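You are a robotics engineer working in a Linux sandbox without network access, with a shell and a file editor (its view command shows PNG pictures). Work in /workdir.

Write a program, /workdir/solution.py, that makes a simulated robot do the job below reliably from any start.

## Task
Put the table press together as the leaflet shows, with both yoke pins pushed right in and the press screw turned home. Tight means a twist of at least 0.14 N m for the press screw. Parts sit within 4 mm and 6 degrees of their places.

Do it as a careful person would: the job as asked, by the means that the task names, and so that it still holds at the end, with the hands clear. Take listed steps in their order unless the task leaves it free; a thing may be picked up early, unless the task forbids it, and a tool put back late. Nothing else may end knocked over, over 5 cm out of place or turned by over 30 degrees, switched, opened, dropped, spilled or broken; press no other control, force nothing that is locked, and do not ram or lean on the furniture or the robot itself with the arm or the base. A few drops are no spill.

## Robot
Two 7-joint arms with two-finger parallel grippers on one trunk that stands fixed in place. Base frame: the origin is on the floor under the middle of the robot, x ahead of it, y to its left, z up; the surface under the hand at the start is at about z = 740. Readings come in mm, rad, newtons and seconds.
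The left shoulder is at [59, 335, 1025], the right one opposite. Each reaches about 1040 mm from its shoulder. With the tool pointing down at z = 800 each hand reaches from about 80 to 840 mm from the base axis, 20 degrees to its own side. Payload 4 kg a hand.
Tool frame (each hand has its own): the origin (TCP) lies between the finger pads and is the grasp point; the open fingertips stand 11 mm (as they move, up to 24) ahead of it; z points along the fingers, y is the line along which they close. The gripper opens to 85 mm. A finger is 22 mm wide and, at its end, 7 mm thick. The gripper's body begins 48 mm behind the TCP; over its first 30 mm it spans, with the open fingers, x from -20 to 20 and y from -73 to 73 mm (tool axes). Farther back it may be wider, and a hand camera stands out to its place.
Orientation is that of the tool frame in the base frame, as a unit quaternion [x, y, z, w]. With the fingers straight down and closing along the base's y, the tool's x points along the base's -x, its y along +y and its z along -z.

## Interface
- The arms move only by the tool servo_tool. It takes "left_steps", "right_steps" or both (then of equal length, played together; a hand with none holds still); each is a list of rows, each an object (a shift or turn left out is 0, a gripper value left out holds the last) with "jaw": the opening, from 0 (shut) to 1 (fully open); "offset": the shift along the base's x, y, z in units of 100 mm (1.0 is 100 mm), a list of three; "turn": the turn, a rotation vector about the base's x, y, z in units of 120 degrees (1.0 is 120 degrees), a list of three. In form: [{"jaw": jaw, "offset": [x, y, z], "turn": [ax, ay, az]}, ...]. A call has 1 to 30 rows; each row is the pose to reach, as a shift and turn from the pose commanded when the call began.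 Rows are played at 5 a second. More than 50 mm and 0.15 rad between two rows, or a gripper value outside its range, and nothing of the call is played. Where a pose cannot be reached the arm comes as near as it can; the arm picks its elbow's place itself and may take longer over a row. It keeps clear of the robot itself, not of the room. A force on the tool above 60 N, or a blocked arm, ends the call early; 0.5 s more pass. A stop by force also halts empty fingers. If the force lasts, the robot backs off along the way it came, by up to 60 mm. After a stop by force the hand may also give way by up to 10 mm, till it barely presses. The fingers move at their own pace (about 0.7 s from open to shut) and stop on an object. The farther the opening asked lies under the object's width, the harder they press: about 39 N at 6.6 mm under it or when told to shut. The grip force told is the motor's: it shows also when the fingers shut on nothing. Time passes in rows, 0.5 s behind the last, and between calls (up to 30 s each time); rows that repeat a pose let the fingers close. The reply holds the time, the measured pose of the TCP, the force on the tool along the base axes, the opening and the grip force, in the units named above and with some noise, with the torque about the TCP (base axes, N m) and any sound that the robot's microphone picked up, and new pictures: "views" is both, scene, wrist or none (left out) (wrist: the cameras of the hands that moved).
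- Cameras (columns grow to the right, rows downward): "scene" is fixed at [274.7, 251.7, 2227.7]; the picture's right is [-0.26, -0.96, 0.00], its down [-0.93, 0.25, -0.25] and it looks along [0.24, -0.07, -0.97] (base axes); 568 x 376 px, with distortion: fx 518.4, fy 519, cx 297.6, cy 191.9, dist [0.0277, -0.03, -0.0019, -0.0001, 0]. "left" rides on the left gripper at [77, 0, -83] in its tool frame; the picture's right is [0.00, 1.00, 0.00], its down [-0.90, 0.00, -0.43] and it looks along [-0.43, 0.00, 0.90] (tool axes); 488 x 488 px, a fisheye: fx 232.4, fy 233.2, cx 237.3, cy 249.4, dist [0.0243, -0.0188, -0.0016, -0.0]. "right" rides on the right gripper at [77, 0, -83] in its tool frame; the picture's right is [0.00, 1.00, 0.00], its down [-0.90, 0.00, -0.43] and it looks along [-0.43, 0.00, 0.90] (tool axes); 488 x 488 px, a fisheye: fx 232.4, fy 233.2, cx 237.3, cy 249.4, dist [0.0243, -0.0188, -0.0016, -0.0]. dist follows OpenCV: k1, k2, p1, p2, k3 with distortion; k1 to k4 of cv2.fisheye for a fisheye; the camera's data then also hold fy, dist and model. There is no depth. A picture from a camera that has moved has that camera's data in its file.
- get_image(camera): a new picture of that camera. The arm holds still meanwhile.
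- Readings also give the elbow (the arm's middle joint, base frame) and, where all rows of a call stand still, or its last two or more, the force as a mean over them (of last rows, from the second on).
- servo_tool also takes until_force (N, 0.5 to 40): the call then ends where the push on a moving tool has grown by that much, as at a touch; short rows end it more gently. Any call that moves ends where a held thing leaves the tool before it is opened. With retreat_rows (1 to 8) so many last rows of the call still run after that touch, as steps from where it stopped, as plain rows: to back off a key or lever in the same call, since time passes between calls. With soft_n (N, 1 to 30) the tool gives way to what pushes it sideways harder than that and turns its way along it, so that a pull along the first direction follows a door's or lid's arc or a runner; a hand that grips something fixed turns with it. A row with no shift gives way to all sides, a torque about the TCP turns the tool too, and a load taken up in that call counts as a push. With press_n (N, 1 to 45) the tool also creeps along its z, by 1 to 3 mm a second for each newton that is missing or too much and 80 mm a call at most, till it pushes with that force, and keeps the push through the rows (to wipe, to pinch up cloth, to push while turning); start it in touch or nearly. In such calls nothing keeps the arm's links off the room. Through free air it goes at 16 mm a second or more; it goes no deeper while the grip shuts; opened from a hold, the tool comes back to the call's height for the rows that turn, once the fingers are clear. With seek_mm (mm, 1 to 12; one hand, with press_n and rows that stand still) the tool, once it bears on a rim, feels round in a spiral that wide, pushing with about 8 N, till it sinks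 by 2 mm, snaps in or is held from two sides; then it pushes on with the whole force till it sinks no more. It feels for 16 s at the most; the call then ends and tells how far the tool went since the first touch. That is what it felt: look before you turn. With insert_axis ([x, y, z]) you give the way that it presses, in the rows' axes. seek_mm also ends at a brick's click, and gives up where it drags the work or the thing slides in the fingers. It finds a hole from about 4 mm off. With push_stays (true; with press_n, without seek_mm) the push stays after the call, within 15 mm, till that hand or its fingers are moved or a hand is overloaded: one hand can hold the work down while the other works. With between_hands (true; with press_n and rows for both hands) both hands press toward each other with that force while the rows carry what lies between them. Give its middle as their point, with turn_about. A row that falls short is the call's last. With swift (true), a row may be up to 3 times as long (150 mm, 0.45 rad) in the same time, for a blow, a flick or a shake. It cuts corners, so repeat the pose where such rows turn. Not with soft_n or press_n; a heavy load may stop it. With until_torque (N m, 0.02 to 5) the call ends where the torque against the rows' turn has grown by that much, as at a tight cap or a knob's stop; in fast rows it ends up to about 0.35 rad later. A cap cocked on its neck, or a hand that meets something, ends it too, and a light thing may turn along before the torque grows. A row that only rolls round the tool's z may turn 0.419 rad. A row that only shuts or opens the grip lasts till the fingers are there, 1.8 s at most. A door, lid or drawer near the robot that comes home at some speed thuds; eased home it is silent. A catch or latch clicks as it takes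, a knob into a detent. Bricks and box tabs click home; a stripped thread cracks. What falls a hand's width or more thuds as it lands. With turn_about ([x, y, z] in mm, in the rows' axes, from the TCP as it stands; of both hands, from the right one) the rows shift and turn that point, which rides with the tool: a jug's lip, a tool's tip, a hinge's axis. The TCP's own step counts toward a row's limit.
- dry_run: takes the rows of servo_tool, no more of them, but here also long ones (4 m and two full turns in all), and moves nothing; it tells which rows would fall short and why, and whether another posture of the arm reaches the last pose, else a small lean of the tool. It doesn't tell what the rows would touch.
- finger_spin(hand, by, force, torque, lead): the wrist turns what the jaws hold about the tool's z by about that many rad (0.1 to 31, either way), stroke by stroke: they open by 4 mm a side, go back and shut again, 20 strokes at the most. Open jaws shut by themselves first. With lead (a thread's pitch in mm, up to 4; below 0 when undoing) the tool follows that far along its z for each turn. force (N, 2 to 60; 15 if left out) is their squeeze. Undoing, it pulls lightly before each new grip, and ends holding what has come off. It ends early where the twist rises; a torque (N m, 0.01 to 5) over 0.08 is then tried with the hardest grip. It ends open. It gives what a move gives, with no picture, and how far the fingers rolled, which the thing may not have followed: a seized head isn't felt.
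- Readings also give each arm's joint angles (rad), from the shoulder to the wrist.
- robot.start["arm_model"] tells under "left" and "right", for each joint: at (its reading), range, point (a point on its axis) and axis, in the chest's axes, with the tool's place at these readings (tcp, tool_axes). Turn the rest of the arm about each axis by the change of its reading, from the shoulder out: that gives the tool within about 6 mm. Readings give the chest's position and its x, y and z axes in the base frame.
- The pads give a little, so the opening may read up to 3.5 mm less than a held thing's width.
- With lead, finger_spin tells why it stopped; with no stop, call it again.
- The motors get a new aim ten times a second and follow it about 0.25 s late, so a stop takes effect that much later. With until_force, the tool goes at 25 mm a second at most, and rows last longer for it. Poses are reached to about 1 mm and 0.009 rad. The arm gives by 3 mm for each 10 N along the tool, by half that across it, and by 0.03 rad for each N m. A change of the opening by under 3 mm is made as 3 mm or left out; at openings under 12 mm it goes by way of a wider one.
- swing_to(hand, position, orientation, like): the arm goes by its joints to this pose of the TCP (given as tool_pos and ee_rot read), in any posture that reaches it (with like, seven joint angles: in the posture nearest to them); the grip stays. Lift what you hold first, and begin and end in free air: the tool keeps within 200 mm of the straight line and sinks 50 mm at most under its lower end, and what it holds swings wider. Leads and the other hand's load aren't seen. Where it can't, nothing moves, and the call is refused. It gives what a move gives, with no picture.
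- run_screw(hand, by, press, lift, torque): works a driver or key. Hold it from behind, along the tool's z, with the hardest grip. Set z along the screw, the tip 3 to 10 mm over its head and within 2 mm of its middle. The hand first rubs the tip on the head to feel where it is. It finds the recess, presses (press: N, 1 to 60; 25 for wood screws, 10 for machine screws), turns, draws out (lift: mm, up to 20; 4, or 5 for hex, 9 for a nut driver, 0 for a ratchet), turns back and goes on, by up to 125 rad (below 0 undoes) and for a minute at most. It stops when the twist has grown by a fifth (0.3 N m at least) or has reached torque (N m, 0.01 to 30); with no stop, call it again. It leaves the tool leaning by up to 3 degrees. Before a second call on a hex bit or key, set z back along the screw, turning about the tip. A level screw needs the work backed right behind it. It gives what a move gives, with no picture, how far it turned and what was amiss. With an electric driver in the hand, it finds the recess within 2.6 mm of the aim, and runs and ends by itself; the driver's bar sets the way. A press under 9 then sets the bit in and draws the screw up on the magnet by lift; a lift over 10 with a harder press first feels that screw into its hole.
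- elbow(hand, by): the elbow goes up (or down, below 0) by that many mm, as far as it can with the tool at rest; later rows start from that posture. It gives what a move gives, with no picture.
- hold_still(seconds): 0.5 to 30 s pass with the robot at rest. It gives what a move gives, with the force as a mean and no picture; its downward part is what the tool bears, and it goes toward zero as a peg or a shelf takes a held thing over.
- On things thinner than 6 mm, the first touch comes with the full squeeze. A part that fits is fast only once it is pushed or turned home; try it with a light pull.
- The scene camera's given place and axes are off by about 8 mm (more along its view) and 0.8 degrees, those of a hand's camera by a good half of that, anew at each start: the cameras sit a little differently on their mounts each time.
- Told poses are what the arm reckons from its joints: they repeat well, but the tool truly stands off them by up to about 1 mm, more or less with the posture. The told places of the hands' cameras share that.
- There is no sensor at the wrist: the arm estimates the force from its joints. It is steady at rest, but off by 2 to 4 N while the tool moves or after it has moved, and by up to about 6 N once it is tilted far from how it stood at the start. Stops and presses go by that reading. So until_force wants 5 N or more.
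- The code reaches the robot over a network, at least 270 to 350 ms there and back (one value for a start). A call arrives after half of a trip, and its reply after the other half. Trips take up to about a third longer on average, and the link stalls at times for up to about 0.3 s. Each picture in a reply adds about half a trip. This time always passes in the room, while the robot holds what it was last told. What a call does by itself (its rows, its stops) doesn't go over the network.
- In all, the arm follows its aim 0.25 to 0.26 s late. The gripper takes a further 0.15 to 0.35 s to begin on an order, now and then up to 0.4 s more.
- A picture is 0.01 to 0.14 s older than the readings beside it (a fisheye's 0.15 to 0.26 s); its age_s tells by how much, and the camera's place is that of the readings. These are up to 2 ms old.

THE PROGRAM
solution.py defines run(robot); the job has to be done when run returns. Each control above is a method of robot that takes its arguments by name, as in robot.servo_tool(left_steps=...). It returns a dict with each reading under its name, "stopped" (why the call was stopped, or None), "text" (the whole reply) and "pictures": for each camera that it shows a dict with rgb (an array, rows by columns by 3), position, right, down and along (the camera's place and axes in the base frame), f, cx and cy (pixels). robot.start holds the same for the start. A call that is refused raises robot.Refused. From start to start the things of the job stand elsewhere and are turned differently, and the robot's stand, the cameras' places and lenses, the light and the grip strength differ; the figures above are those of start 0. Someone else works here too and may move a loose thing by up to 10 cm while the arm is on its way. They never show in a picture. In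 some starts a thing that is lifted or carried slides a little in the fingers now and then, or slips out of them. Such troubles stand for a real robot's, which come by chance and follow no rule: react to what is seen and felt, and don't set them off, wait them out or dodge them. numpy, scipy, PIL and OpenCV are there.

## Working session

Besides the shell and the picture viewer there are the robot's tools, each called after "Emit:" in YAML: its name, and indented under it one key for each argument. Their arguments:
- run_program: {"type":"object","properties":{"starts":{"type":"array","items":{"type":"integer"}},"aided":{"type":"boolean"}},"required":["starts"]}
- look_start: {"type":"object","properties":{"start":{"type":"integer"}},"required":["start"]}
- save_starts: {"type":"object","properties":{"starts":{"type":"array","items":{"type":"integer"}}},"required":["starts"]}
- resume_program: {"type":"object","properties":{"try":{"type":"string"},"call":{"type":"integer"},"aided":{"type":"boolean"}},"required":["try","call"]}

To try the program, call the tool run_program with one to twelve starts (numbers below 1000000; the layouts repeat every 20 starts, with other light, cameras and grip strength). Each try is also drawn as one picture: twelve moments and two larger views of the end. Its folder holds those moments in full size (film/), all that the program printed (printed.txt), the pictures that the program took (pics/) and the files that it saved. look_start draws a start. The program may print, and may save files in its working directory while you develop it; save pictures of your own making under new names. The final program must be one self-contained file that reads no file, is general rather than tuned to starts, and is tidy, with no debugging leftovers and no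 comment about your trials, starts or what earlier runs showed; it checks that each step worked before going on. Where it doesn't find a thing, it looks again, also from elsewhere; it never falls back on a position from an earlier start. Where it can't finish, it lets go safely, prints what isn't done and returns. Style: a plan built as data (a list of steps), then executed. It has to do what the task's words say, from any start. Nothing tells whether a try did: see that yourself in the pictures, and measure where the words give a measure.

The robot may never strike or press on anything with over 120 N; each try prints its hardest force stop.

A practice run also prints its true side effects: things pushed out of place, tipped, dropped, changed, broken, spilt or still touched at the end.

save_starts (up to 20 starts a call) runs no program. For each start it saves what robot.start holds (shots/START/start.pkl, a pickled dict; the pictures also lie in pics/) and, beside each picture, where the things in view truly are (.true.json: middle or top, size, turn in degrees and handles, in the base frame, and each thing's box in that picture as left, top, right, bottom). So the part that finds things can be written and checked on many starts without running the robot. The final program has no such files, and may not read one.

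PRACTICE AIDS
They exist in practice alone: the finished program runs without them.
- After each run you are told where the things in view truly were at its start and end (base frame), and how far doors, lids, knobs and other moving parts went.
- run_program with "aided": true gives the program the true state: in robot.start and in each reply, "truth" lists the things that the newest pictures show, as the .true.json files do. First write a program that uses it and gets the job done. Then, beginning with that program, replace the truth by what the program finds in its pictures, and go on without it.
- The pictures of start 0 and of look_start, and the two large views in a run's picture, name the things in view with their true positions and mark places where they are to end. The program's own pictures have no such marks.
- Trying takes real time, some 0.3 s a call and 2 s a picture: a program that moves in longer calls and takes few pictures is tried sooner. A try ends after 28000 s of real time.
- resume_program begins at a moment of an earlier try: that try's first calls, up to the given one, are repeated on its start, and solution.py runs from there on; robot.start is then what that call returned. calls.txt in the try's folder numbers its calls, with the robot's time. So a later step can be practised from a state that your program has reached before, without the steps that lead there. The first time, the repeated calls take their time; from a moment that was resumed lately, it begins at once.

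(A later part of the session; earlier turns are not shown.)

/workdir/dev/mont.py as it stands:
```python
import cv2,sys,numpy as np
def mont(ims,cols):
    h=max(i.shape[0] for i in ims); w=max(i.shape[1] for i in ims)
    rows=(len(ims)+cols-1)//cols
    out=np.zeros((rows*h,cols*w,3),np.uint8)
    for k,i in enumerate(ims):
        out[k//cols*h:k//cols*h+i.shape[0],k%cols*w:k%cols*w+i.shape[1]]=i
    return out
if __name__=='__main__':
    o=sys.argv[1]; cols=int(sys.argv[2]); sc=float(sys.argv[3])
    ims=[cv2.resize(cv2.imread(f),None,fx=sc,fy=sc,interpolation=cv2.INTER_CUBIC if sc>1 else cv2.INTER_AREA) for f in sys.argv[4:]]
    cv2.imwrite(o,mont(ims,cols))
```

```bash
cd /workdir && cat src/80_fit.py src/85_screw.py src/90_plan.py; cat dev/build.sh; grep -n "def look_at_load" -A32 bak/src_ctx4/80_fit.py
```

```text
# ---------------------------------------------------------------- choosing a grip

@dataclass(eq=False)
class Seat:
    """Where a part belongs, in the frame of the press base."""
    home: np.ndarray
    way: np.ndarray             # the direction in which it goes in
    depth: float                # from the mouth to home
    hover: float                # how far before the mouth it is brought
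    pitch: float                # between the places that are tried at the mouth
    turns: list                 # the turns of the part that suit as well
    push: float = 12.0

    def out(self, base, distance):
        """The shift that draws a part so far out of home."""
        return shift(*(base[:3, :3] @ self.way * -distance))


@dataclass
class Job:
    part: Part
    seat: Seat
    hand: Hand
    hold: Hold
    take: np.ndarray            # the part's turn for picking it up, among its like ones
    put: np.ndarray             # and for putting it in

    @property
    def grip(self):
        return self.part.pose @ self.take @ self.hold.tool

    @property
    def home(self):
        return self.hand.base @ self.seat.home @ self.put

    @property
    def hover(self):
        return self.seat.out(self.hand.base, self.seat.depth + self.seat.hover) @ self.home

    def workable(self, bench, joints):
        """Whether the arm can carry the part to its seat from these joint angles over the part."""
        points = np.vstack([hand_points(round(self.hold.width)), apply(inverse(self.hold.tool), self.part.kind.points)])
        return joints is not None and self.hand.route(backed_off(self.grip), joints, self.hover @ self.hold.tool,
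                                                      bench.solids(self.part) + [TABLE_TOP], points, TRAVEL_STEP) is not None


def backed_off(tool, share=1.0):
    """The pose from which open fingers come to a grip, and to which they leave it."""
    return shift(z=25 * share) @ tool @ shift(z=-25 * share)


def effort(hand, hold, tools, solids, support):
    """How awkward it is for an open hand to pass through these poses; infinite if it cannot."""
    if any(hand.chain.strain(tool) > 0 for tool in tools):
        return np.inf
    points, room = hand_points(round(hold.opening)), 10.0
    if clearance(apply(tools[0], points), support, 2.0) < 0.7:
        return np.inf
    for tool in tools:
        room = clearance(apply(tool, points), solids, room)
        if room < 2.5:
            return np.inf
    return hand.awkwardness(tools[0]) + 0.4 * angle_between(tools[0][:3, 2], -Z) + 60 / (room - 1.5)


def best_take(part, hand, hold, solids):
    options = [(np.inf, 0)]
    for k, like in enumerate(part.kind.alike):
        tool = part.pose @ like @ hold.tool
        if angle_between(tool[:3, 2], -Z) < 55:
            tools = [tool, backed_off(tool, 0.4), backed_off(tool)]
            options.append((effort(hand, hold, tools, solids, part.fixture + [TABLE_TOP]), k))
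    return min(options)


def best_put(seat, hand, hold, solids):
    options = [(np.inf, 0)]
    for k, like in enumerate(seat.turns):
        tool = hand.base @ seat.home @ like @ hold.tool
        if angle_between(tool[:3, 2], -Z) < 95:
            tools = [tool, backed_off(tool), *(seat.out(hand.base, d) @ tool for d in (seat.depth, seat.depth + seat.hover))]
            options.append((effort(hand, hold, tools, solids, []), k))
    return min(options)


def choose_job(bench, parts, seats):
    """Shares out the seats among the parts, each with a hand and a hold, and tells which to do first."""
    ways = list(itertools.product(bench.hands, parts[0].kind.holds))
    around = [bench.solids(without=part) + part.solids for part in parts]
    takes = np.array([[best_take(part, *way, solids) for way in ways] for part, solids in zip(parts, around)])
    usable, solids = np.isfinite(takes[..., 0]).any(0), bench.solids()
    puts = np.array([[best_put(seat, *way, solids) if use else (np.inf, 0) for way, use in zip(ways, usable)]
                     for seat in seats])
    takes[..., 0] += [[hold.cost + 0.02 * length((part.middle - hand.chain.shoulder)[:2]) for hand, hold in ways]
                      for part in parts]
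    while True:
        costs = takes[:, None, :, 0] + puts[None, :, :, 0]
        pairs = [(i, j, costs[i, j].argmin()) for i, j in zip(*linear_sum_assignment(costs.min(-1).clip(None, 1e5)))]
        pairs = [pair for pair in pairs if np.isfinite(costs[pair])]
        if not pairs:
            return None
        i, j, k = max(pairs, key=lambda p: (ways[p[2]][1].cost >= 100, ways[p[2]][0] is bench.busy, parts[p[0]].middle[0]))
        job = Job(parts[i], seats[j], *ways[k], parts[i].kind.alike[int(takes[i, k, 1])], seats[j].turns[int(puts[j, k, 1])])
        joints = job.hand.posture(job.grip)
        if joints is None:
            takes[i, k, 0] = np.inf
        elif job.hand.posture(job.home @ job.hold.tool) is None or not job.workable(bench, joints):
            puts[j, k, 0] = np.inf
        else:
            trace("JOB", job.part.kind.name, job.hand.name, len(pairs), "cost", round(costs[i, j, k]), "w", job.hold.width, "take", where(job.part.pose @ job.take @ job.hold.tool), "put", where(job.hand.base @ job.seat.home @ job.put @ job.hold.tool))  # DEV
            return job


# ---------------------------------------------------------------- picking up and putting in

@dataclass
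class Load:
    """A part in the fingers."""
    kind: Kind
    held: np.ndarray            # its pose in the tool frame
    width: float
    job: Job
    origin: np.ndarray          # where it was picked up


def pick_up(bench, job):
    hand, hold, part = bench.use(job.hand), job.hold, job.part
    TAG[0] = "pre " + part.kind.name  # DEV
    bench.travel(hand, backed_off(job.grip), hold.opening)
    if not job.workable(bench, hand.joints):
        hand.unwind(hand.pose, hand.points())
        bench.travel(hand, backed_off(job.grip))
    fit = refit([hand.look()], part.kind, part.pose, (3, 3, 0, 0, 0, 2), axes=pose(part.middle), reaches=(7, 4, 2.5, 1.5))
    note("pre", fit, part.pose)  # DEV
    if fit.share < 0.35:
        bench.forget(part)
        bench.look_around(part.middle, [part.kind])
        raise Failed(f"the {part.kind.name} is not where it was")
    lying = fit.pose @ job.take
    tool = lying @ hold.tool
    hand.move(backed_off(tool, 0.6), tool, step=12, until_force=10)
    trace("  at", (inverse(tool) @ hand.pose)[:3, 3], hand.force)  # DEV
    if gap(hand.pose, tool)[0] < 4:
        hand.set_opening(0)
    if abs(hand.opening - hold.width) > 3.5:
        width = hand.opening
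        hand.set_opening(hold.opening)
        hand.move(backed_off(tool))
        bench.forget(part)
        bench.look_around(part.middle, [part.kind])
        raise Failed(f"the fingers missed the {part.kind.name}: they stand {width} mm apart")
    bench.forget(part)
    drift = inverse(hand.pose) @ tool
    hand.load = Load(part.kind, shift(drift[0, 3], 0, drift[2, 3]) @ inverse(hold.tool), hand.opening, job, lying)
    outward = unit((part.middle - bench.base[:3, 3]) * (1, 1, 0))
    under_pan = max(0.0, PAN_RADIUS + 6 - np.linalg.norm((part.points - bench.base[:3, 3])[:, :2], axis=1).min())
    if under_pan > 0:
        hand.move(shift(z=4) @ hand.pose, shift(*(under_pan * outward + 5 * Z)) @ hand.pose, step=5)
    rise = max([TABLE + 10] + [solid.bounds[1, 2] for solid in part.fixture]) + 8 - part.points[:, 2].min()
    hand.move(shift(z=rise) @ hand.pose, step=12)


def load_in_picture(view, kind, held, width):
    """How a part sits in the fingers; it may have slid down or swivelled in them."""
    pads = shift(z=fingertip(width) - 12)
    down = unit(-view.tool[2, :3] * (1, 0, 1))
    shade = [box(HERE, 20, 20, -60, 6)] if kind is STAVE else []
    fits = []
    for slide, swivel in itertools.product((0, 4, 8), (0, -5, 5, -10, 10)):
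        axes = shift(*slide * down) @ pads @ turn(Y, swivel)
        fit = refit([view], kind, axes @ inverse(pads) @ held, SPREAD[0], shade, axes, carried=True, reaches=(6, 4, 2.5, 1.5))
        fits.append((fit.weight * (0.55 if fits else 1), fit))
    return max(fits, key=lambda pair: pair[0])[1]
SPREAD = [(1, 0.3, 1, 0.3, 2, 0.4)]


def look_at_base(bench, hand, view):
    """The base as this picture shows it, which takes out the arm's small errors in this posture."""
    solids = [solid for part in bench.fitted + [Part(hand.load.kind, hand.pose @ hand.load.held)] for solid in part.solids]
    screens = [Solid(inverse(hand.base) @ solid.pose, tuple(np.array(solid.half) + 2)) for solid in solids]
    fit = fit_outline([view], lambda eye: unhidden(eye, FLOOR_OUTLINE, screens), hand.base, (2, 2, 2, 0.5, 0.5, 0.5), bright_red)
    note("base", fit, hand.base)  # DEV
    return fit.pose if fit.share > 0.4 and fit.count > 40 else hand.base


def spiral(pitch, count):
    """So many points of a honeycomb, from its middle outward."""
    points = [pitch * np.array([i + j / 2, j * 0.866]) for i, j in itertools.product(range(-6, 7), repeat=2)]
    return sorted(points, key=lambda p: (round(length(p), 1), heading(p)))[:count]


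def feel_in(hand, seat, home, count):
    """Tries at the mouth, here and there, till the part goes in; then pushes it home."""
    across = frame((0, 0, 0), X + Y, hand.base[:3, :3] @ seat.way)[:3, :3]

    def tool_at(offset, depth):
        return shift(*(across @ (*offset, depth - seat.depth))) @ home @ inverse(hand.load.held)

    def depth_now():
        return seat.depth + (hand.at - tool_at((0, 0), seat.depth)[:3, 3]) @ across[:, 2]

    def along(distance):
        return shift(*(across[:, 2] * distance)) @ hand.pose

    rim = 0.0
    hand.move(tool_at((0, 0), -seat.hover), tool_at((0, 0), -12), step=25)
    for n, offset in enumerate(spiral(seat.pitch, count)):
        hand.move(tool_at(offset, rim - 4))
        hand.move(tool_at(offset, rim + 8), step=2.5, until_force=6)
        first = depth_now()
        if first > rim + 5:
            hand.move(along(seat.depth + 4 - first), step=3, until_force=seat.push, soft_n=3)
            trace(f"  peck {n} {offset} {first:.1f} then {depth_now():.1f}/{seat.depth}", hand.force, (inverse(home) @ hand.pose @ hand.load.held)[:3, 3])  # DEV
            if depth_now() > seat.depth - 3:
                return True
        else:  # DEV
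            trace(f"  peck {n} {offset} {first:.1f}")  # DEV
        if n == 0 and first < rim + 5:
            rim = min(first - 1.5, 0.0)
        hand.move(along(rim - 4 - depth_now()), step=5)
    hand.move(along(-seat.hover - depth_now()), step=10)
    return False


def let_go(hand):
    """Opens the fingers and draws them off. Returns the part where it was left."""
    load, hand.load = hand.load, None
    part = Part(load.kind, hand.pose @ load.held)
    hand.set_opening(load.job.hold.opening - 2)
    hand.move(backed_off(hand.pose), step=15)
    return part


def put_in(bench, job):
    hand, seat = job.hand, job.seat
    for count in (19, 37):
        home = job.home
        TAG[0] = "held " + job.part.kind.name  # DEV
        bench.travel(hand, job.hover @ inverse(hand.load.held))
        view = hand.look()
        trace('  hover', hand.force, hand.reply[hand.name + '_grasp_force'], hand.opening, hand.joints)  # DEV
        look_at_load(hand, view)
        if job.part.kind is STAVE:
            home[:2, 3] = apply(look_at_base(bench, hand, view), seat.home[:3, 3] * (1, 1, 0))[:2]
        if feel_in(hand, seat, home, count):
            return let_go(hand)
    raise Failed(f"the {job.part.kind.name} does not go into its place")


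def put_back(bench, hand):
    """Sets a part down where it was picked up."""
    load = hand.load
    seat = Seat(inverse(hand.base) @ load.origin, -Z, 24.0 if load.job.part.fixture else 8.0, 25.0, 1.5, [HERE], 8.0)
    bench.travel(hand, seat.out(hand.base, seat.depth + seat.hover) @ load.origin @ inverse(load.held))
    if not feel_in(hand, seat, load.origin, 7):
        hand.move(load.origin @ inverse(load.held), step=3, until_force=8)
    bench.loose.append(Part(load.kind, let_go(hand).pose, load.job.part.fixture))


def seen_in_place(bench, hand, part, seat):
    """How far short of home pictures show a part; None if they do not show it."""
    axes = frame(part.middle, X + Y, -hand.base[:3, :3] @ seat.way)
    TAG[0] = "placed " + part.kind.name  # DEV
    fit = refit([hand.look()], part.kind, part.pose, (1, 1, 3, 1, 1, 2), bench.solids(), axes, reaches=(6, 4, 2.5, 1.5))
    note("placed", fit, part.pose)  # DEV
    return (fit.pose[:3, 3] - part.pose[:3, 3]) @ axes[:3, 2] if fit.share > 0.3 else None


def fit_part(bench, kind, seats):
    """Brings one part of this kind into one of these seats."""
    seats = [seat for seat in seats if seat not in bench.filled]
    bench.search(kind)
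    if kind is SCREW:
        TAG[0] = "around screw"  # DEV
        bench.look_around(bench.of_kind(kind)[0].middle, [BLOCK, SCREW])
        bench.search(kind)
    job = choose_job(bench, bench.of_kind(kind), seats)
    if job is None:
        raise Failed(f"no hand can bring the {kind.name} to its place")
    pick_up(bench, job)
    put_in(bench, job)
    part = Part(kind, job.home)
    if kind is SCREW:
        part = Part(kind, shift(z=NUT_TOP + THREAD_LENGTH - SHAFT_LENGTH - part.pose[2, 3]) @ part.pose)
    seen_in_place(bench, job.hand, part, job.seat)
    bench.fitted.append(part)
    bench.filled.add(job.seat)


# ---------------------------------------------------------------- turning the screw

NUT_TOP = TABLE + 207.0
THREAD_LENGTH = 9.0
TIGHT = 0.3                     # N m, twice what is asked for


def twist(hand):
    hand.call("hold_still", seconds=1.0)
    return hand.moment[2]


def spin(hand, centre, angle, step, **options):
    """Turns the upright hand about a point, clockwise as seen from above."""
    yaw = yaw_and_lean(hand.pose)[0]
    angles = np.linspace(0, angle, int(np.ceil(abs(angle) / step)) + 1)[1:]
    return hand.play([tool_pose(centre, yaw - a) for a in angles], **options)


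def grip_hub(hand, centre):
    """Shuts the fingers on the hub, with the tommy bar between them and the wrist wound back."""
    for _ in range(3):
        hand.set_opening(0)
        if abs(hand.opening - 2 * HUB_RADIUS) < 3:
            return
        trace("  grip", hand.opening)  # DEV
        hand.set_opening(FULL_OPENING)
        spin(hand, centre, -70 if hand.side * hand.joints[6] > -0.7 else 70, 15)
    raise Failed("the fingers find no hold on the screw")


def tighten(hand, centre):
    """Turns on slowly till the twist is high, and lets go. Returns the twist that the screw bore."""
    if not spin(hand, centre, 50, 2, until_torque=TIGHT + 0.2):
        trace("    tighten free")  # DEV
        return 0.0
    spin(hand, centre, 2, 1)
    borne = twist(hand)
    hand.set_opening(FULL_OPENING)
    free = twist(hand)
    trace(f"    tighten {where(hand.pose)} {borne:.2f} open {free:.2f}")  # DEV
    return borne - free


def turn_home(bench):
    """Turns the screw by its hub, a quarter turn at a time, till it is tight on the nut."""
    screw = bench.fitted[-1]
    hand = bench.use(bench.nearer(screw.middle))
    centre = np.array([*hand.base[:2, 3], NUT_TOP + SCREW_LENGTH - SHAFT_LENGTH + 4])
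    wound_back = heading(hand.outward(centre)) + hand.side * 165 + 45
    TAG[0] = "turn"  # DEV
    bench.travel(hand, tool_pose(centre + 55 * Z, wound_back + wrap(heading(screw.pose[:3, 0]) - wound_back, 180)), FULL_OPENING)
    hand.look()  # DEV
    hand.move(shift(z=-55) @ hand.pose, step=12, until_force=10)
    for _ in range(45):
        if hand.side * hand.joints[6] > 0.4:
            hand.set_opening(FULL_OPENING)
            spin(hand, centre, -180, 15)
            hand.look()  # DEV
        if hand.opening > 3 * HUB_RADIUS:
            grip_hub(hand, centre)
        stopped = spin(hand, (*centre[:2], hand.at[2]), 90, 11.5, press_n=6, until_torque=TIGHT)
        trace(f"  stroke {hand.opening} {where(hand.pose)} now {hand.moment[2]:.2f}", hand.force, hand.joints[6], str(stopped)[:20])  # DEV
        if stopped and tighten(hand, (*centre[:2], hand.at[2])) > TIGHT:
            hand.look()  # DEV
            hand.move(shift(z=55) @ hand.pose, step=15)
            hand.look()  # DEV
            return
    hand.set_opening(FULL_OPENING)
    raise Failed("the screw does not come tight")


# ---------------------------------------------------------------- the plan

def upright(height):
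    return shift(z=height - FLOOR_TOP)


SLOT_DEPTH, PIN_HOLE = 21.6, TABLE + 46.0
STAVE_TOP = FLOOR_TOP - SLOT_DEPTH + STAVE_LENGTH
HOOP_TOP = STAVE_TOP + 3.3

SLOTS = [Seat(spin @ shift(y=SLOT_RADIUS) @ upright(STAVE_TOP), -Z, SLOT_DEPTH, 90, 1.4, spins(180), 10) for spin in spins(30)]
ON_STAVES = [Seat(upright(HOOP_TOP), -Z, 16, 30, 3.0, spins(30), 10)]
ON_FLOOR = [Seat(HERE, -Z, HOOP_TOP - FLOOR_TOP, 25, 2.5, spins(15), 10)]
SOCKETS = [Seat(upright(NUT_TOP), -Z, SOCKET_TOP + YOKE_HEIGHT - NUT_TOP, 25, 1.8, spins(180))]
PIN_HOLES = [Seat(upright(PIN_HOLE) @ frame((-SOCKET_HALF[0], side * SOCKET_Y, 0), Z, X), X, PIN_LENGTH, 20, 1.3, spins(10), 15)
             for side in (1, -1)]
NUT = [Seat(upright(NUT_TOP - 22), -Z, 22, 25, 1.3, spins(15), 8)]


@dataclass
class Step:
    name: str
    action: Callable
    arguments: tuple = ()
    tries: int = 5


PLAN = [
    Step("find the base", find_base, tries=2),
    Step("look over the table", survey, tries=2),
    *[Step(f"stand stave {n} in a slot", fit_part, (STAVE, SLOTS)) for n in range(1, 13)],
    Step("put the hoop over the staves", fit_part, (HOOP, ON_STAVES)),
    Step("put the pressing plate inside", fit_part, (PLATE, ON_FLOOR)),
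    Step("stand the yoke in its sockets", fit_part, (YOKE, SOCKETS)),
    *[Step(f"push pin {n} right in", fit_part, (PIN, PIN_HOLES)) for n in (1, 2)],
    Step("put the press screw into the nut", fit_part, (SCREW, NUT)),
    Step("turn the press screw home", turn_home, tries=3),
]


def free_hands(bench):
    """Sets down what a hand still holds."""
    for hand in bench.hands:
        if hand.load:
            try:
                if hand.opening > hand.load.width - 5:
                    put_back(bench, hand)
                else:
                    load, hand.load = hand.load, None
                    trace("SLIP", load.kind.name, where(hand.pose), "from", load.origin[:3, 3], hand.reply["text"][-300:]); TAG[0] = "slip"  # DEV
                    hand.look()  # DEV
                    bench.look_around(np.array([*hand.at[:2], TABLE]), [load.kind])
            except (Failed, bench.robot.Refused) as trouble:
                print(f"freeing the {hand.name} hand: {trouble}")
            hand.load = None


def carry_out(bench, step):
    for _ in range(step.tries):
        try:
            trace("STEP", step.name, round(bench.busy.reply["t"]), "call", CALLS[0]); checkpoint(bench, step)  # DEV
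            step.action(bench, *step.arguments)
            return True
        except (Failed, bench.robot.Refused) as trouble:
            print(f"{step.name}: {trouble}")
            trace("TROUBLE", step.name, trouble)  # DEV
            free_hands(bench)
    return False


def run(robot):
    bench = Bench(robot)
    done = sum(1 for _ in itertools.takewhile(lambda step: carry_out(bench, step), PLAN))
    for hand in bench.hands:
        try:
            bench.park(hand)
        except (Failed, robot.Refused) as trouble:
            print(f"parking the {hand.name} hand: {trouble}")
    print("not done: " + "; ".join(step.name for step in PLAN[done:]) if PLAN[done:] else "the press is assembled")
#!/bin/bash
# build.sh [extra dev file | final]
cd /workdir; cat src/[0-9]*.py dev/devtools.py > dev/core.py
if [ "$1" = final ]; then cat src/[0-9]*.py | grep -v '# DEV$' > solution.py; else cat dev/core.py $1 > solution.py; fi
python3 -m py_compile solution.py
178:def look_at_load(hand, view):
179-    """Notes how the part really sits in the fingers."""
180-    load = hand.load
181-    pads = shift(z=fingertip(load.width) - 12)
182-    fit = refit([view], load.kind, load.held, (2, 0.3, 1.5, 0.3, 2, 0.4), axes=pads, carried=True, reaches=(7, 4, 2.5, 1.5))
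183-    note("held", fit, load.held)  # DEV
184-    if fit.share > 0.45:
185-        load.held = fit.pose
186-
187-
188-def look_at_base(bench, hand, view):
189-    """The base as this picture shows it, which takes out the arm's small errors in this posture."""
190-    solids = [solid for part in bench.fitted + [Part(hand.load.kind, hand.pose @ hand.load.held)] for solid in part.solids]
191-    screens = [Solid(inverse(hand.base) @ solid.pose, tuple(np.array(solid.half) + 2)) for solid in solids]
192-    fit = fit_outline([view], lambda eye: unhidden(eye, FLOOR_OUTLINE, screens), hand.base, (2, 2, 2, 0.5, 0.5, 0.5), bright_red)
193-    note("base", fit, hand.base)  # DEV
194-    return fit.pose if fit.share > 0.4 and fit.count > 40 else hand.base
195-
196-
197-def spiral(pitch, count):
198-    """So many points of a honeycomb, from its middle outward."""
199-    points = [pitch * np.array([i + j / 2, j * 0.866]) for i, j in itertools.product(range(-6, 7), repeat=2)]
200-    return sorted(points, key=lambda p: (round(length(p), 1), heading(p)))[:count]
201-
202-
203-def feel_in(hand, seat, home, count):
204-    """Tries at the mouth, here and there, till the part goes in; then pushes it home."""
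205-    across = frame((0, 0, 0), X + Y, hand.base[:3, :3] @ seat.way)[:3, :3]
206-
207-    def tool_at(offset, depth):
208-        return shift(*(across @ (*offset, depth - seat.depth))) @ home @ inverse(hand.load.held)
209-
210-    def depth_now():
```

```bash
cd /workdir && cat dev/devtools.py; cat dev/sumr.py; cat dev/t_plan.py; cat dev/t_stray.py; cat dev/ed.py; cat /tmp/drops.py; ls; ls tries 2>/dev/null | tail -30
```

```text
# ---------------------------------------------------------------- DEV
import pickle, time, traceback
np.set_printoptions(suppress=True, precision=2, linewidth=250)
LOG, TAG, CALLS, POINTS = [], ["start"], [0], []
_trace = open("trace.txt", "w") if __name__ != "core" else None
QUIET = [False]
def trace(*a):
    if not QUIET[0]: print(*a, file=_trace, flush=True)
_look = Hand.look
def _logged(self):
    v = _look(self)
    pic = self.reply["pictures"][self.name]
    LOG.append(dict(tag=TAG[0], hand=self.name, pic={k: pic[k] for k in pic if k != "rgb"}, rgb=np.asarray(pic["rgb"], np.uint8), tool=self.pose, w=self.opening,
                    t=self.reply["t"], truth={}, q=self.joints))
    return v
Hand.look = _logged
def note(what, fit, guess):
    d = inverse(guess) @ fit.pose
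    LOG[-1]["truth"][what] = (guess, fit.pose)
    trace(f"  {what} #{len(LOG) - 1} {fit.share:.2f} {fit.count}", d[:3, 3].round(1), np.degrees(rotvec(d[:3, :3])).round(1))
ALL_SEATS = SLOTS + ON_STAVES + ON_FLOOR + SOCKETS + PIN_HOLES + NUT
def state(bench):
    S = lambda ss: [(s.pose, s.half, s.round) for s in ss]
    P = lambda ps: [(p.kind.name, p.pose, S(p.fixture)) for p in ps]
    return dict(hands={h.name: dict(offset=h.mount.offset, balance=h.mount.balance, base=h.base) for h in bench.hands}, base=bench.base,
                loose=P(bench.loose), fitted=P(bench.fitted), fixtures=S(bench.fixtures), filled=[ALL_SEATS.index(s) for s in bench.filled], busy=bench.busy.name)
def restore(bench, s):
    S = lambda ss: [Solid(*x) for x in ss]
    K = {k.name: k for k in COUNTS}
    P = lambda ps: [Part(K[n], p, S(f)) for n, p, f in ps]
    for h in bench.hands:
        d = s["hands"][h.name]; h.mount.offset, h.mount.balance, h.base = d["offset"], d["balance"], d["base"]
    bench.base = s["base"]; bench.press = [solid.moved(bench.base) for solid in BASE_SOLIDS + LEAFLET]
    bench.loose, bench.fitted, bench.fixtures = P(s["loose"]), P(s["fitted"]), S(s["fixtures"])
    bench.filled = {ALL_SEATS[i] for i in s["filled"]}; bench.busy = getattr(bench, s["busy"])
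BENCH = []
def checkpoint(bench, step):
    BENCH[:] = [bench]
    POINTS.append(dict(step=step.name, call=CALLS[0], state=state(bench)))
def where(p):
    y, l = yaw_and_lean(p)
    return f"{p[:3,3].round()} yaw {y:.0f} lean {l.round()}"
class Counting:
    def __init__(self, robot): self._r = robot; self.start = robot.start; self.Refused = robot.Refused
    def __getattr__(self, name):
        f = getattr(self._r, name)
        def call(**k):
            CALLS[0] += 1
            r = f(**k)
            if r["stopped"] and "asked" not in r["stopped"]: trace("   STOP", name, r["stopped"][:200])
            for line in r["text"].split("\n"):
                if "sound" in line or "hear" in line or "microphone" in line: trace("   SOUND", line[:200])
            return r
        return call
_run = run
RESUME, SKIP, EXTRA = None, (), None
def run(robot):
    global PLAN
    t0 = time.time()
    PLAN = [s for s in PLAN if not any(w in s.name for w in SKIP)]
    if RESUME:
        CALLS[0] = RESUME["call"]
        PLAN = [Step("restore", lambda b: restore(b, RESUME["state"]))] + PLAN[[s.name for s in PLAN].index(RESUME["step"]):]
    if EXTRA: PLAN.append(Step("extra", EXTRA, tries=1))
    try:
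        _run(Counting(robot))
    except Exception:
        traceback.print_exc(); trace("CRASH", traceback.format_exc()[-600:])
    trace("END real", round(time.time() - t0), "cpu", round(time.process_time()))
    pickle.dump(dict(log=LOG, hands=state(BENCH[0])["hands"], points=POINTS, end=state(BENCH[0])), open("log.pkl", "wb"))
"sumr.py NNN : short summary of the traces of a run"
import sys,glob,re
for f in sorted(glob.glob(f'/workdir/runs/{sys.argv[1]}_*/trace.txt'),key=lambda f:int(f.split('start')[1].split('/')[0])):
    L=open(f).read().split('\n'); out=[]; pk={}; kind=None
    for l in L:
        if l.startswith('JOB'): kind=l.split()[1] if l.split()[1]!='press' and l.split()[1]!='pressing' else l.split()[2]; pk.setdefault(kind,[]).append(0)
        if l.startswith('  peck') and kind: pk[kind][-1]+=1
        if re.match(r'TROUBLE|SLIP|CRASH|   SHORT|   STOP|   SOUND|  grip',l): out.append(l[:int(sys.argv[2]) if len(sys.argv)>2 else 170])
    print('==',f.split('/')[-2],' '.join(k+':'+','.join(map(str,v)) for k,v in pk.items()),'swings',sum('SWING' in l for l in L),'strokes',sum('  stroke' in l for l in L),[l.split()[-3:] for l in L if 'tighten [' in l])
    for l in out[:int(sys.argv[3]) if len(sys.argv)>3 else 8]: print('   ',l.strip())
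import sys; sys.path.insert(0,'/workdir/dev')
from off import *
class Rb: pass
def bench_of(L):
    f=f'/tmp/bench{L}.pkl'
    r=Rb(); r.start=pickle.load(open(f'/workdir/shots/{L}/start.pkl','rb')); B=Bench(r)
    import os
    if os.path.exists(f): restore(B,pickle.load(open(f,'rb'))); return B
    vs,H=load(SURVEYS[L])
    for h in B.hands: h.base=H[h.name]['base']
    B.base=B.right.base; B.press=[s.moved(B.base) for s in BASE_SOLIDS+LEAFLET]; y=B.base[1,3]
    for h in (B.right,B.left):
        B.take_stock([v for v in vs if v.name=='survey' and v.hand==h.name],(WORK_AREA[0], sorted((y - h.side * 70, y + h.side * 900))),list(COUNTS))
    pickle.dump(state(B),open(f,'wb')); return B
if __name__=='__main__':
  for L in map(int,sys.argv[1:]):
    QUIET[0]=True; t=time.time(); B=bench_of(L); out=[f"{L} t{time.time()-t:.0f} missing { {k.name:B.missing(k) for k in COUNTS if B.missing(k)} }"]
    for st in PLAN:
        if st.action is not fit_part: continue
        kind,seats=st.arguments; t=time.time()
        if not B.of_kind(kind): out.append('\n   NONE '+kind.name); continue
        j=choose_job(B,B.of_kind(kind),[s for s in seats if s not in B.filled])
        if j is None: out.append('\n   NOJOB '+kind.name); continue
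        a=j.part.pose@j.take@j.hold.tool; p=j.hand.base@j.seat.home@j.put@j.hold.tool
        if kind is STAVE: out.append(f"{j.hand.name[0]}{j.hold.cost:.0f}"+(f"({time.time()-t:.0f}s)" if time.time()-t>4 else ""))
        else: out.append(f"| {kind.name[-5:]} {j.hand.name[0]} c{j.hold.cost:.0f} {angle_between(a[:3,2],-Z):.0f}/{angle_between(p[:3,2],-Z):.0f} a{j.hand.awkwardness(a):.0f}/{j.hand.awkwardness(p):.0f} {time.time()-t:.0f}s")
        B.forget(j.part); B.fitted.append(Part(kind,j.hand.base@j.seat.home@j.put)); B.filled.add(j.seat); B.busy=j.hand
    print(*out,flush=True)
"t_stray.py kindword [starts]: the stray finder on the drop pictures"
import sys; sys.path.insert(0,'/workdir/dev')
from off import *
class Rb: pass
def cases(word,starts=None,batch='021'):
    for d in sorted(glob.glob(f'/workdir/runs/{batch}_*')):
        r=d.split('/')[-1]; n=int(r.split('start')[1])
        if starts and n not in starts: continue
        vs,H=load(r); P=pickle.load(open(d+'/log.pkl','rb'))['points']
        for p in P:
            if p['step'].startswith('drop') and p['step'].endswith(word):
                rb=Rb(); rb.start=pickle.load(open(f'/workdir/shots/{n%20}/start.pkl','rb')); B=Bench(rb); restore(B,p['state'])
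                B.fixtures=[s for s in B.fixtures if not s.round]
                V=[v for v in vs if v.name==p['step']]
                if not V: continue
                T={}
                for v in V:
                    t=v.truth.get('things') or []
                    for x in (t['things'] if isinstance(t,dict) else t): T[x['name'],tuple(np.round(np.array(x['centre'])/6))]=x
                kind=[k for k in COUNTS if k.name.endswith(word)][0]
                yield f"{n}.{p['step'].split()[1]}",B,kind,V,p['at'],[x for x in T.values() if x['name'].endswith(word)]
if __name__=='__main__':
  QUIET[0]=True; ims=[]; res={}
  for name,B,kind,V,at,T in cases(sys.argv[1],list(map(int,sys.argv[2:]))):
    t=time.time(); area=at[:2,None]+[-200,200]
    T=[x for x in T if not any(length(p.middle-x['centre'])<25 and x['tilt']<10+80*(kind is PIN) for p in B.of_kind(kind))]
    if kind is STAVE:
        B.take_stock(V,area,[STAVE]); T=[x for x in T if not any(length(p.middle-x['centre'])<8 for p in B.of_kind(kind))]
    solids=[s for s in B.solids() if s is not UNSEEN]
    like=[s for p in B.loose+B.fitted if p.kind.cue is kind.cue for s in p.solids]
    find_strays(kind,V,area,solids,like); F=list(core.STRAY_FITS)
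    def err(f): return min([length(apply(f.pose,kind.middle)-x['centre']) for x in T],default=999)
    print(name,f"{time.time()-t:.0f}s",[x['tilt'] for x in T][:3],'|',*[f"{f.crisp:.2f}/{f.count} e{err(f):.0f}" for f in F[:3]],flush=True)
    res[name]=[(f.pose,f.share,f.count,err(f)) for f in F]
    v=max(V,key=lambda v:v.shows(apply(F[0].pose,kind.points)).mean())
    im=draw(v,[(F[0].pose,kind.outline)],k=2,box=130 if kind is not YOKE else 250); im=cv2.resize(im,(260,260),interpolation=cv2.INTER_AREA); cv2.putText(im,name,(5,20),0,.6,(255,255,0),2); ims.append(im)
  save(f'/workdir/v/s_{sys.argv[1]}.png',mont(ims,6)); pickle.dump(res,open(f'/tmp/stray_{sys.argv[1]}.pkl','wb'))
def sub(p,a,b):
    p='/workdir/src/'+p if not p.startswith('/') else p
    s=open(p).read(); assert s.count(a)==1,(p,s.count(a),a); open(p,'w').write(s.replace(a,b))
def between(p,a,z,b):
    "replace from the start of a up to the start of z (z None: to the end)"
    p='/workdir/src/'+p if not p.startswith('/') else p
    s=open(p).read(); assert s.count(a)==1,(p,s.count(a),a); i=s.index(a); j=len(s) if z is None else s.index(z,i+1)
    open(p,'w').write(s[:i]+b+s[j:])

SKIP = ("stave", "hoop", "plate", "yoke", "pin", "screw")
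TRUTH = [None]
_read = Hand.read
def _read2(self, reply):
    if reply.get("truth"): TRUTH[0] = reply["truth"]
    return _read(self, reply)
Hand.read = _read2
def EXTRA(bench):
    rng = np.random.default_rng(int(bench.base[0, 3] * 100))
    for n, (kind, seats) in enumerate([(STAVE, SLOTS), (PIN, PIN_HOLES), (STAVE, SLOTS), (PLATE, ON_FLOOR), (PIN, PIN_HOLES), (HOOP, ON_STAVES), (STAVE, SLOTS), (SCREW, NUT), (YOKE, SOCKETS)]):
        try:
            parts = bench.of_kind(kind)
            if not parts: continue
            job = choose_job(bench, [parts[rng.integers(len(parts))]], [seats[rng.integers(len(seats))]])
            if job is None: trace("NOJOB", kind.name); continue
            pick_up(bench, job)
            hand = job.hand
            path = hand.route(hand.pose, hand.joints, job.hover @ inverse(hand.load.held), bench.solids() + [TABLE_TOP], hand.points(), CARRY_STEP)
            k = int(rng.uniform(0.05, 0.7) * len(path))
            hand.play(path[:k])
            hand.load = None
            at = hand.at.copy()
            hand.play(path[k:k + 4], job.hold.opening + 10)
            trace("DROP", kind.name, k, len(path), at)
            checkpoint(bench, Step(f"drop {n} {kind.name}", None)); POINTS[-1]["at"] = hand.at.copy()
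            point = np.array([*hand.at[:2], TABLE]); h = bench.nearer(point); ahead = heading(h.outward(point))
            TAG[0] = f"drop {n} {kind.name}"
            for yaw in (45, 125, 205, 285):
                if bench.views(h, [h.viewpoint(point, ahead + h.side * yaw, 300, off_axis=18)]):
                    LOG[-1]["truth"]["things"] = TRUTH[0]
            for v in LOG[-4:]:
                T = v["truth"].get("things") or []
                for t in (T["things"] if isinstance(T, dict) else T):
                    if kind.name.split()[-1] == t["name"].split()[-1] and not any(length(p.middle - t["centre"]) < 15 for p in bench.loose if p.kind is kind):
                        lo, hi = t["foot_top_z"]; r = max(t["size"]) / 2
                        if not any(length(s.pose[:2, 3] - t["centre"][:2]) < 3 for s in bench.fixtures):
                            bench.fixtures.append(cylinder(flat(*t["centre"][:2], 0), r * 0.7, lo, hi)); trace("   LIES", t)
        except (Failed, bench.robot.Refused) as e:
            trace("TROUBLE", kind.name, e)
            for h in bench.hands: h.load = None
__pycache__
bak
dev
pics
runs
shots
solution.py
src
start0
v
```

```bash
cd /workdir && cat dev/off.py; cat dev/embed.py; ls dev v | head -120
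```

```text
import sys; sys.path.insert(0,'/workdir/dev')
from core import *
import core, pickle, time
from mont import mont
np.set_printoptions(suppress=True,precision=2,linewidth=200)
def save(f,im): cv2.imwrite(f,np.ascontiguousarray(np.clip(im,0,255).astype(np.uint8)[:,:,::-1]))
def oldlog(f,M=None):
    M=M or {'left':Mount(),'right':Mount()}; out=[]
    for e in pickle.load(open(f,'rb')):
        v=View(e['pic'],pose(e['p'],e['R']),e['w'],M[e['hand']]); v.name=e['name']; v.hand=e['hand']; out.append(v)
    return out,M
def draw(view,items,k=3,box=None,g=.8):
    "items: list of (pose, model or outline)"
    im=cv2.resize(255*(view.rgb/255)**g,None,fx=k,fy=k,interpolation=cv2.INTER_CUBIC).clip(0,255).astype(np.uint8); allp=[]
    for i,(p,m) in enumerate(items):
        o=m(apply(inverse(p),view.eye)) if callable(m) else m
        P=apply(p,o[:,:3]); uv=view.project(P); ok=view.shows(P); allp.append(uv)
        for q,s in zip(uv,ok): cv2.circle(im,tuple(int(round(16*((a+.5)*k-.5))) for a in q),20,[(0,255,0),(0,255,255),(255,255,0)][i%3] if s else (255,0,255),-1,cv2.LINE_AA,4)
    if box:
        c=np.vstack(allp); c=((c.min(0)+c.max(0))/2*k).astype(int); h=box*k//2; im=np.pad(im,((h,h),(h,h),(0,0))); c=np.clip(c,0,488*k-1); im=im[c[1]:c[1]+2*h,c[0]:c[0]+2*h]
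    return im
def load(run):
    "views of a dev run, all with the final calibration"
    d=pickle.load(open(f'/workdir/runs/{run}/log.pkl','rb'))
    M={h:Mount(d['hands'][h]['offset'],d['hands'][h]['balance']) for h in d['hands']}; out=[]
    for e in d['log']:
        v=View(dict(e['pic'],rgb=e['rgb']),e['tool'],e['w'],M[e['hand']]); v.name=e['tag']; v.hand=e['hand']; v.truth=e['truth']; v.t=e['t']; v.q=e['q']; out.append(v)
    return out,d['hands']
def sheet(vs,f,cols=5,k=.7):
    save(f,mont([cv2.resize(v.rgb,None,fx=k,fy=k,interpolation=cv2.INTER_AREA if k<1 else cv2.INTER_CUBIC).clip(0,255).astype(np.uint8) for v in vs],cols))
import glob, json
SURVEYS={int(d.split('start')[1])%20:d.split('/')[-1] for d in sorted(glob.glob('/workdir/runs/00[789]_*')) if 'start33' not in d}
def truth(layout,name):
    d=json.load(open(f'/workdir/shots/{layout%20}/pics/000_scene.true.json'))
    return [t for t in d['things'] if t['name']==name]
"embed.py run step-name [nth] : prints RESUME literal; the call number goes to stderr"
import sys,pickle,base64,zlib
d=pickle.load(open(f'/workdir/runs/{sys.argv[1]}/log.pkl','rb'))
p=[p for p in d['points'] if sys.argv[2] in p['step']][int(sys.argv[3]) if len(sys.argv)>3 else 0]
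print(p['step'],'call',p['call'],file=sys.stderr)
print('RESUME = pickle.loads(__import__("zlib").decompress(__import__("base64").b64decode("%s")))'%base64.b64encode(zlib.compress(pickle.dumps(p))).decode())
dev:
build.sh
core.py
devtools.py
ed.py
embed.py
explib.py
fit0.py
fit1.py
geo.py
kin.py
ld.py
m_hoop.py
m_pin.py
m_screw.py
m_self.py
m_stave.py
m_survey.py
m_yoke.py
mont.py
mount17.pkl
mount2.pkl
off.py
sumr.py
t_core.py
t_held.py
t_plan.py
t_stray.py

v:
a.png
all5.png
b.png
s_hoop.png
s_pin.png
s_plate.png
s_screw.png
s_stave.png
s_yoke.png
t17.png
t2.png
```

```bash
cd /workdir && ls runs | tail -30; ls runs/020_start55* runs/020_start55*/film; cat runs/020_start55*/trace.txt | cut -c1-220 | sed -n '1,40p'; cat runs/020_start55*/trace.txt | cut -c1-220 | tail -90
```

```text
018_start43
018_start45
019_start47
019_start49
019_start50
019_start54
020_start44
020_start46
020_start47
020_start48
020_start49
020_start50
020_start51
020_start53
020_start55
020_start58
020_start60
020_start63
021_start20
021_start21
021_start22
021_start23
021_start25
021_start26
021_start28
021_start29
021_start31
021_start33
021_start35
021_start38
runs/020_start55:
calls.txt
film
film.png
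log.pkl
pics
printed.txt
solution.py
trace.txt

runs/020_start55/film:
00_0s.png
01_41s.png
02_76s.png
03_145s.png
04_204s.png
05_288s.png
06_400s.png
07_551s.png
08_718s.png
09_899s.png
10_1050s.png
11_1187s.png
STEP find the base 0 call 0
STEP look over the table 57 call 21
  found stave [628. -76. 846.] [0. 0. 1.]
  found stave [586. -75. 846.] [0. 0. 1.]
  found stave [544. -74. 846.] [0. 0. 1.]
  found stave [502. -72. 846.] [0. 0. 1.]
  found stave [460. -71. 846.] [0. 0. 1.]
  found stave [418. -70. 846.] [0. 0. 1.]
  found stave [ 468. -446.  846.] [0. 0. 1.]
  found yoke [ 619. -350.  922.] [-0.01  0.    1.  ]
  found pressing plate [715. 116. 740.] [0. 0. 1.]
     pin 0.7 0.5 [ 504. -178.] 31
     pin 0.67 0.49 [ 527. -215.] 31
     pin 0.51 0.33 [ 774. -447.] -7
     pin 0.45 0.31 [ 531. -442.] -8
  found pin [ 504. -178.  758.] [0.86 0.51 0.  ]
  found pin [ 527. -215.  758.] [0.86 0.51 0.  ]
     block 0.49 [ 646. -200.] 0.51 [461. -71.] 0.41 [ 516. -330.] 0.47 [545. -73.] 0.25 [ 723. -335.] 0.39 [ 514. -171.]
  found block [ 646. -200.  740.] [0. 0. 1.]
     screw 0.46/0.54 [ 832. -176.  753.] 0.26/0.51 [ 524. -180.  746.]U 0.27/0.42 [ 524. -133.  753.]
  found press screw [ 832. -176.  753.] [-0.68  0.74 -0.  ]
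  found stave [629. 394. 846.] [0. 0. 1.]
  found stave [588. 387. 846.] [0. 0. 1.]
  found stave [546. 380. 846.] [0. 0. 1.]
  found stave [505. 373. 846.] [0. 0. 1.]
  found stave [463. 366. 846.] [0. 0. 1.]
  found hoop [639. 581. 759.] [0. 0. 1.]
  found pressing plate [715. 116. 740.] [0. 0. 1.]
STEP stand stave 1 in a slot 107 call 38
JOB stave left 12 cost 29 w 11.0 take [629. 394. 844.] yaw 100 lean [-0.  0.] put [540. 184. 883.] yaw 180 lean [-0.  0.]
  pre #17 0.82 33 [ 0.2 -0.2  0. ] [ 0.   0.  -0.1]
  at [-0.29 -0.89  0.3 ] [ 0.7 -0.3  0.7]
  hover [-1.7 -0.5 -2.2] 21.5 10.8 [ 0.19  0.51 -0.17  1.35  0.09  1.29 -0.36]
  held #18 0.83 15 [0.  0.2 0.1] [ 0.1  0.2 -0.1]
  base #18 1.00 358 [-0.4  0.   0.2] [-0.  -0.1  0. ]
  peck 0 [0. 0.] 7.5 then 21.5/21.6 [-1.9  0.2  6.4] [-0.01  0.35  0.15]
  placed #19 0.85 34 [ 0.2  0.1 -0. ] [ 0.1  0.1 -1.3]
STEP stand stave 2 in a slot 140 call 54
JOB stave left 11 cost 29 w 11.0 take [588. 387. 844.] yaw 100 lean [-0.  0.] put [604. 120. 883.] yaw -90 lean [-0. -0.]
  pre #20 0.88 35 [0.1 0.1 0. ] [ 0.   0.  -0.8]
  hover [ 0.1  1.1 -0.4] 21.7 10.8 [-0.15  0.55 -0.89  1.49  0.44  1.31  1.31]
  held #67 0.72 13 [-0.1 -0.   0. ] [-0. -0.  0.]
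  base #67 0.97 131 [-0.1 -0.1 -0.2] [ 0.1 -0.  -0.1]
  peck 0 [0. 0.] 7.7 then 21.7/21.6 [ 2.  -0.3 -0.2] [ 0.97 -0.1  -0.07]
  placed #68 0.47 16 [ 0.  -0.3 -0.3] [ 0.3  0.  -0.3]
STEP put the hoop over the staves 608 call 272
JOB hoop left 1 cost 29 w 19.0 take [570. 581. 774.] yaw 90 lean [0. 0.] put [506.  61. 904.] yaw 150 lean [-0.  0.]
  pre #69 0.67 91 [-1.3 -0.6  0. ] [0.  0.  0.3]
  at [0.07 0.32 0.02] [ 0.3 -1.5 -0.1]
  hover [ 0.3 -0.3 -2.5] 22.2 18.0 [ 0.28  0.62 -0.45  1.37  0.27  1.21 -0.23]
  held #70 0.70 75 [-0.4 -0.  -0.5] [-0.1 -1.9 -0. ]
  peck 0 [0. 0.] 8.8 then 13.4/16 [ 1.5 -1.  -0.6] [-0.78  0.7   3.05]
  placed #71 0.56 76 [-0.9 -0.2 -1.7] [-0.7 -1.1  0. ]
STEP put the pressing plate inside 641 call 288
JOB pressing plate left 1 cost 29 w 23.0 take [715. 116. 831.] yaw -165 lean [-0. -0.] put [540. 120. 898.] yaw 105 lean [-0.  0.]
  pre #72 0.48 53 [-0.7  0.2  0. ] [0. 0. 0.]
  at [-0.24 -0.41  0.53] [0.5 0.6 0.1]
  hover [ 0.9 -1.9  0.3] 21.5 23.6 [ 0.1   0.61 -0.56  1.24  0.32  1.38  0.66]
  held #73 0.72 59 [-0.7  0.3  0.9] [ 0.2 -1.2  0. ]
  peck 0 [0. 0.] 8.5 then 80.9/81.69999999999993 [0.1 0.2 1.8] [-8.2   0.17  1.37]
  placed #74 0.80 86 [ 0.7  0.6 -3.7] [ 0.5 -0.5 -0. ]
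STEP stand the yoke in its sockets 676 call 304
JOB yoke right 1 cost 31 w 22.0 take [ 618. -350.  922.] yaw 179 lean [ 6. -0.] put [540. 118. 947.] yaw -89 lean [-0.  5.]
  pre #75 0.97 116 [-0.5  1.4  0. ] [ 0.   0.  -0.6]
  at [-0.19  0.96  0.12] [-0.3  0.4  1.6]
  hover [-0.3 -0.5 -6. ] 21.6 22.0 [ 0.54  0.95 -0.67  0.62  0.48  1.61  0.67]
  held #76 0.96 66 [ 0.   1.  -0.1] [0.3 0.  0.4]
  peck 0 [0. 0.] 8.0 then 31.8/31.600000000000023 [-1.5 -1.6  3.4] [-0.19 -0.47 -0.17]
  placed #77 0.93 98 [-0.1 -0.2  0. ] [-0.1 -0.1 -0. ]
STEP push pin 1 right in 718 call 321
JOB pin left 2 cost 99 w 16.0 take [ 506. -223.  782.] yaw 31 lean [ 5. -9.] put [506.  -8. 807.] yaw -0 lean [ 0. 30.]
  pre #78 0.75 72 [ 0.  -1.2 -0. ] [-1.2  0.   0. ]
  at [-0.13  0.48  0.37] [-0.6 -1.1  0.4]
  hover [-1.4 -0.2 -1.7] 22.0 15.2 [ 0.64  1.12 -0.61  1.07  0.78  1.61  1.87]
  held #79 0.80 45 [-1.3  0.4  2.7] [-0.3 -1.  -0.1]
  peck 0 [0. 0.] 1.6
  peck 1 [-0.65 -1.13] 7.6 then 33.4/32.0 [-7.1 -0.7  4.6] [0.19 0.21 1.1 ]
  placed #80 0.75 43 [-0.6  0.4  0.1] [0.7 0.1 0. ]
STEP push pin 2 right in 767 call 341
JOB pin left 1 cost 81 w 16.0 take [ 485. -189.  782.] yaw 31 lean [0. 0.] put [506. 245. 809.] yaw -0 lean [ -0. -20.]
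   SWING left 1126 [508. -22. 853.] yaw 1 lean [ 0. 30.] to [ 485. -189.  832.] yaw 31 lean [0. 0.]
  pre #81 0.66 64 [ 0.  -0.7  0.2] [-2.3  0.   0. ]
  at [ 0.08 -0.12 -0.18] [-0.8  0.6 -1.4]
  hover [ 1.6 -0.5 -0.8] 22.3 15.2 [-0.66  0.83 -0.93  2.    0.53  0.6   2.64]
  held #82 0.70 38 [-1.9 -0.   2.9] [ 0.1 -1.6 -0. ]
  peck 0 [0. 0.] 1.1
  peck 1 [-0.65 -1.13] 7.4 then 32.9/32.0 [-0.8 -0.4  0.5] [-1.78 -0.15  0.49]
  placed #83 0.78 39 [-0.5  0.5 -0.4] [ 0.2  0.1 -0. ]
STEP put the press screw into the nut 822 call 362
     block 0.60 [ 655. -202.] 0.18 [657. -73.] 0.22 [ 657. -306.] 0.16 [ 713. -277.] 0.13 [ 819. -129.] 0.15 [ 757. -125.]
  found block [ 655. -202.  740.] [0. 0. 1.]
     screw 0.53/0.63 [ 826. -181.  753.] 0.28/0.43 [ 746. -284.  741.]U 0.27/0.38 [ 686. -184.  742.]U
  found press screw [ 826. -181.  753.] [-0.63  0.78 -0.  ]
JOB press screw right 1 cost 127 w 26.0 take [ 793. -140.  765.] yaw -51 lean [ 19. -24.] put [528. 126. 978.] yaw 151 lean [ 52. -29.]
  pre #87 0.67 64 [ 1.9 -0.   0.8] [-0.  -0.9  0. ]
  at [ 0.14 -0.81 -0.21] [1.1 0.2 0.8]
  hover [ 1.4 -1.   0. ] 21.4 26.0 [ 1.25  0.92  0.14  0.98  0.93  1.46 -1.88]
  held #88 0.52 49 [ 0.1 -2.5  0.2] [-2.5 -0.5 -0.5]
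  peck 0 [0. 0.] 8.1 then 26.0/22 [ 1.5 -1.   0.1] [ 0.45 -0.52 -4.01]
  placed #89 0.26 16 [ 0.7 -0.3 -0.5] [0.1 0.5 0.5]
STEP turn the press screw home 884 call 386
  stroke 25.6 [541. 122. 985.] yaw 151 lean [ 0. -0.] now 0.06 [-1.2 -0.6  5.3] -0.117 None
  stroke 25.6 [540. 122. 984.] yaw 61 lean [1. 0.] now 0.28 [-0.9  1.   4.1] 1.281 None
  stroke 25.6 [540. 120. 984.] yaw 150 lean [ 0. -0.] now 0.08 [-0.9  0.1  3.9] 0.36 None
  stroke 25.6 [541. 120. 984.] yaw 60 lean [0. 0.] now 0.09 [-1.7 -2.4  3.7] 1.744 None
  stroke 25.6 [540. 120. 984.] yaw 150 lean [ 0. -0.] now 0.28 [ 0.4 -0.9  4.6] 0.358 None
  stroke 25.6 [541. 120. 984.] yaw 60 lean [0. 0.] now 0.07 [-0.8  0.3  5.5] 1.745 None
  stroke 25.6 [540. 120. 984.] yaw 150 lean [0. 0.] now 0.01 [-1.  -0.2  7.3] 0.386 None
  stroke 25.6 [540. 119. 984.] yaw 60 lean [ 0. -0.] now 0.26 [-0.3 -4.5  3.6] 1.768 None
  stroke 25.6 [541. 120. 984.] yaw 150 lean [ 0. -0.] now 0.14 [ 1.3 -0.4  6.3] 0.354 None
  stroke 25.6 [539. 120. 984.] yaw 60 lean [0. 0.] now 0.06 [-1.5 -2.4  4.3] 1.735 None
  stroke 25.6 [541. 120. 984.] yaw 150 lean [ 0. -0.] now 0.12 [-0.1 -1.1  7.5] 0.506 None
  stroke 25.6 [540. 120. 984.] yaw -89 lean [0. 0.] now 0.00 [ 0.9 -0.7 -1.3] -1.382 stopped in row 6 (le
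    tighten free
  stroke 25.6 [541. 121. 984.] yaw 130 lean [ 0. -0.] now 0.09 [ 0.  -0.5  3. ] 0.759 None
  stroke 25.6 [541. 120. 986.] yaw -71 lean [-0. -0.] now 0.04 [ 0.9 -2.5 -1.6] -1.7 stopped in row 3 (le
    tighten free
  stroke 25.6 [541. 120. 985.] yaw 149 lean [ 0. -0.] now 0.16 [-0.6 -2.1  5. ] 0.443 None
  stroke 25.6 [541. 120. 984.] yaw -121 lean [0. 0.] now 0.04 [-1.6 -0.7  6. ] -0.963 None
  stroke 25.6 [541. 121. 984.] yaw 149 lean [ 0. -0.] now 0.16 [-0.8 -1.1  7.4] 0.407 None
  stroke 25.6 [541. 120. 984.] yaw -122 lean [-0. -0.] now -0.03 [ 0.2 -0.9  6.5] -0.995 None
  stroke 25.6 [541. 121. 984.] yaw 148 lean [ 0. -0.] now -0.02 [-2.  -1.4  4.2] 0.379 None
  stroke 25.6 [541. 120. 984.] yaw 73 lean [0. 0.] now 0.19 [ 0.8  0.7 -2. ] 1.536 stopped in row 7 (le
    tighten free
  stroke 25.6 [541. 120. 984.] yaw 113 lean [ 0. -0.] now 0.24 [-2.5 -1.   7.3] 1.077 None
  stroke 25.6 [540. 120. 984.] yaw -158 lean [ 0. -0.] now 0.01 [0.7 0.2 5.7] -0.325 None
  stroke 25.6 [541. 120. 984.] yaw 112 lean [-0. -0.] now 0.12 [-1.1 -0.3  5.1] 1.045 None
  stroke 25.6 [540. 120. 985.] yaw -112 lean [-0. -0.] now -0.13 [-0.1  0.9 -1.6] -1.056 stopped in row 5 (le
    tighten [541. 120. 984.] yaw -140 lean [-0. -0.] 0.97 open -0.03
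END real 1317 cpu 74
```

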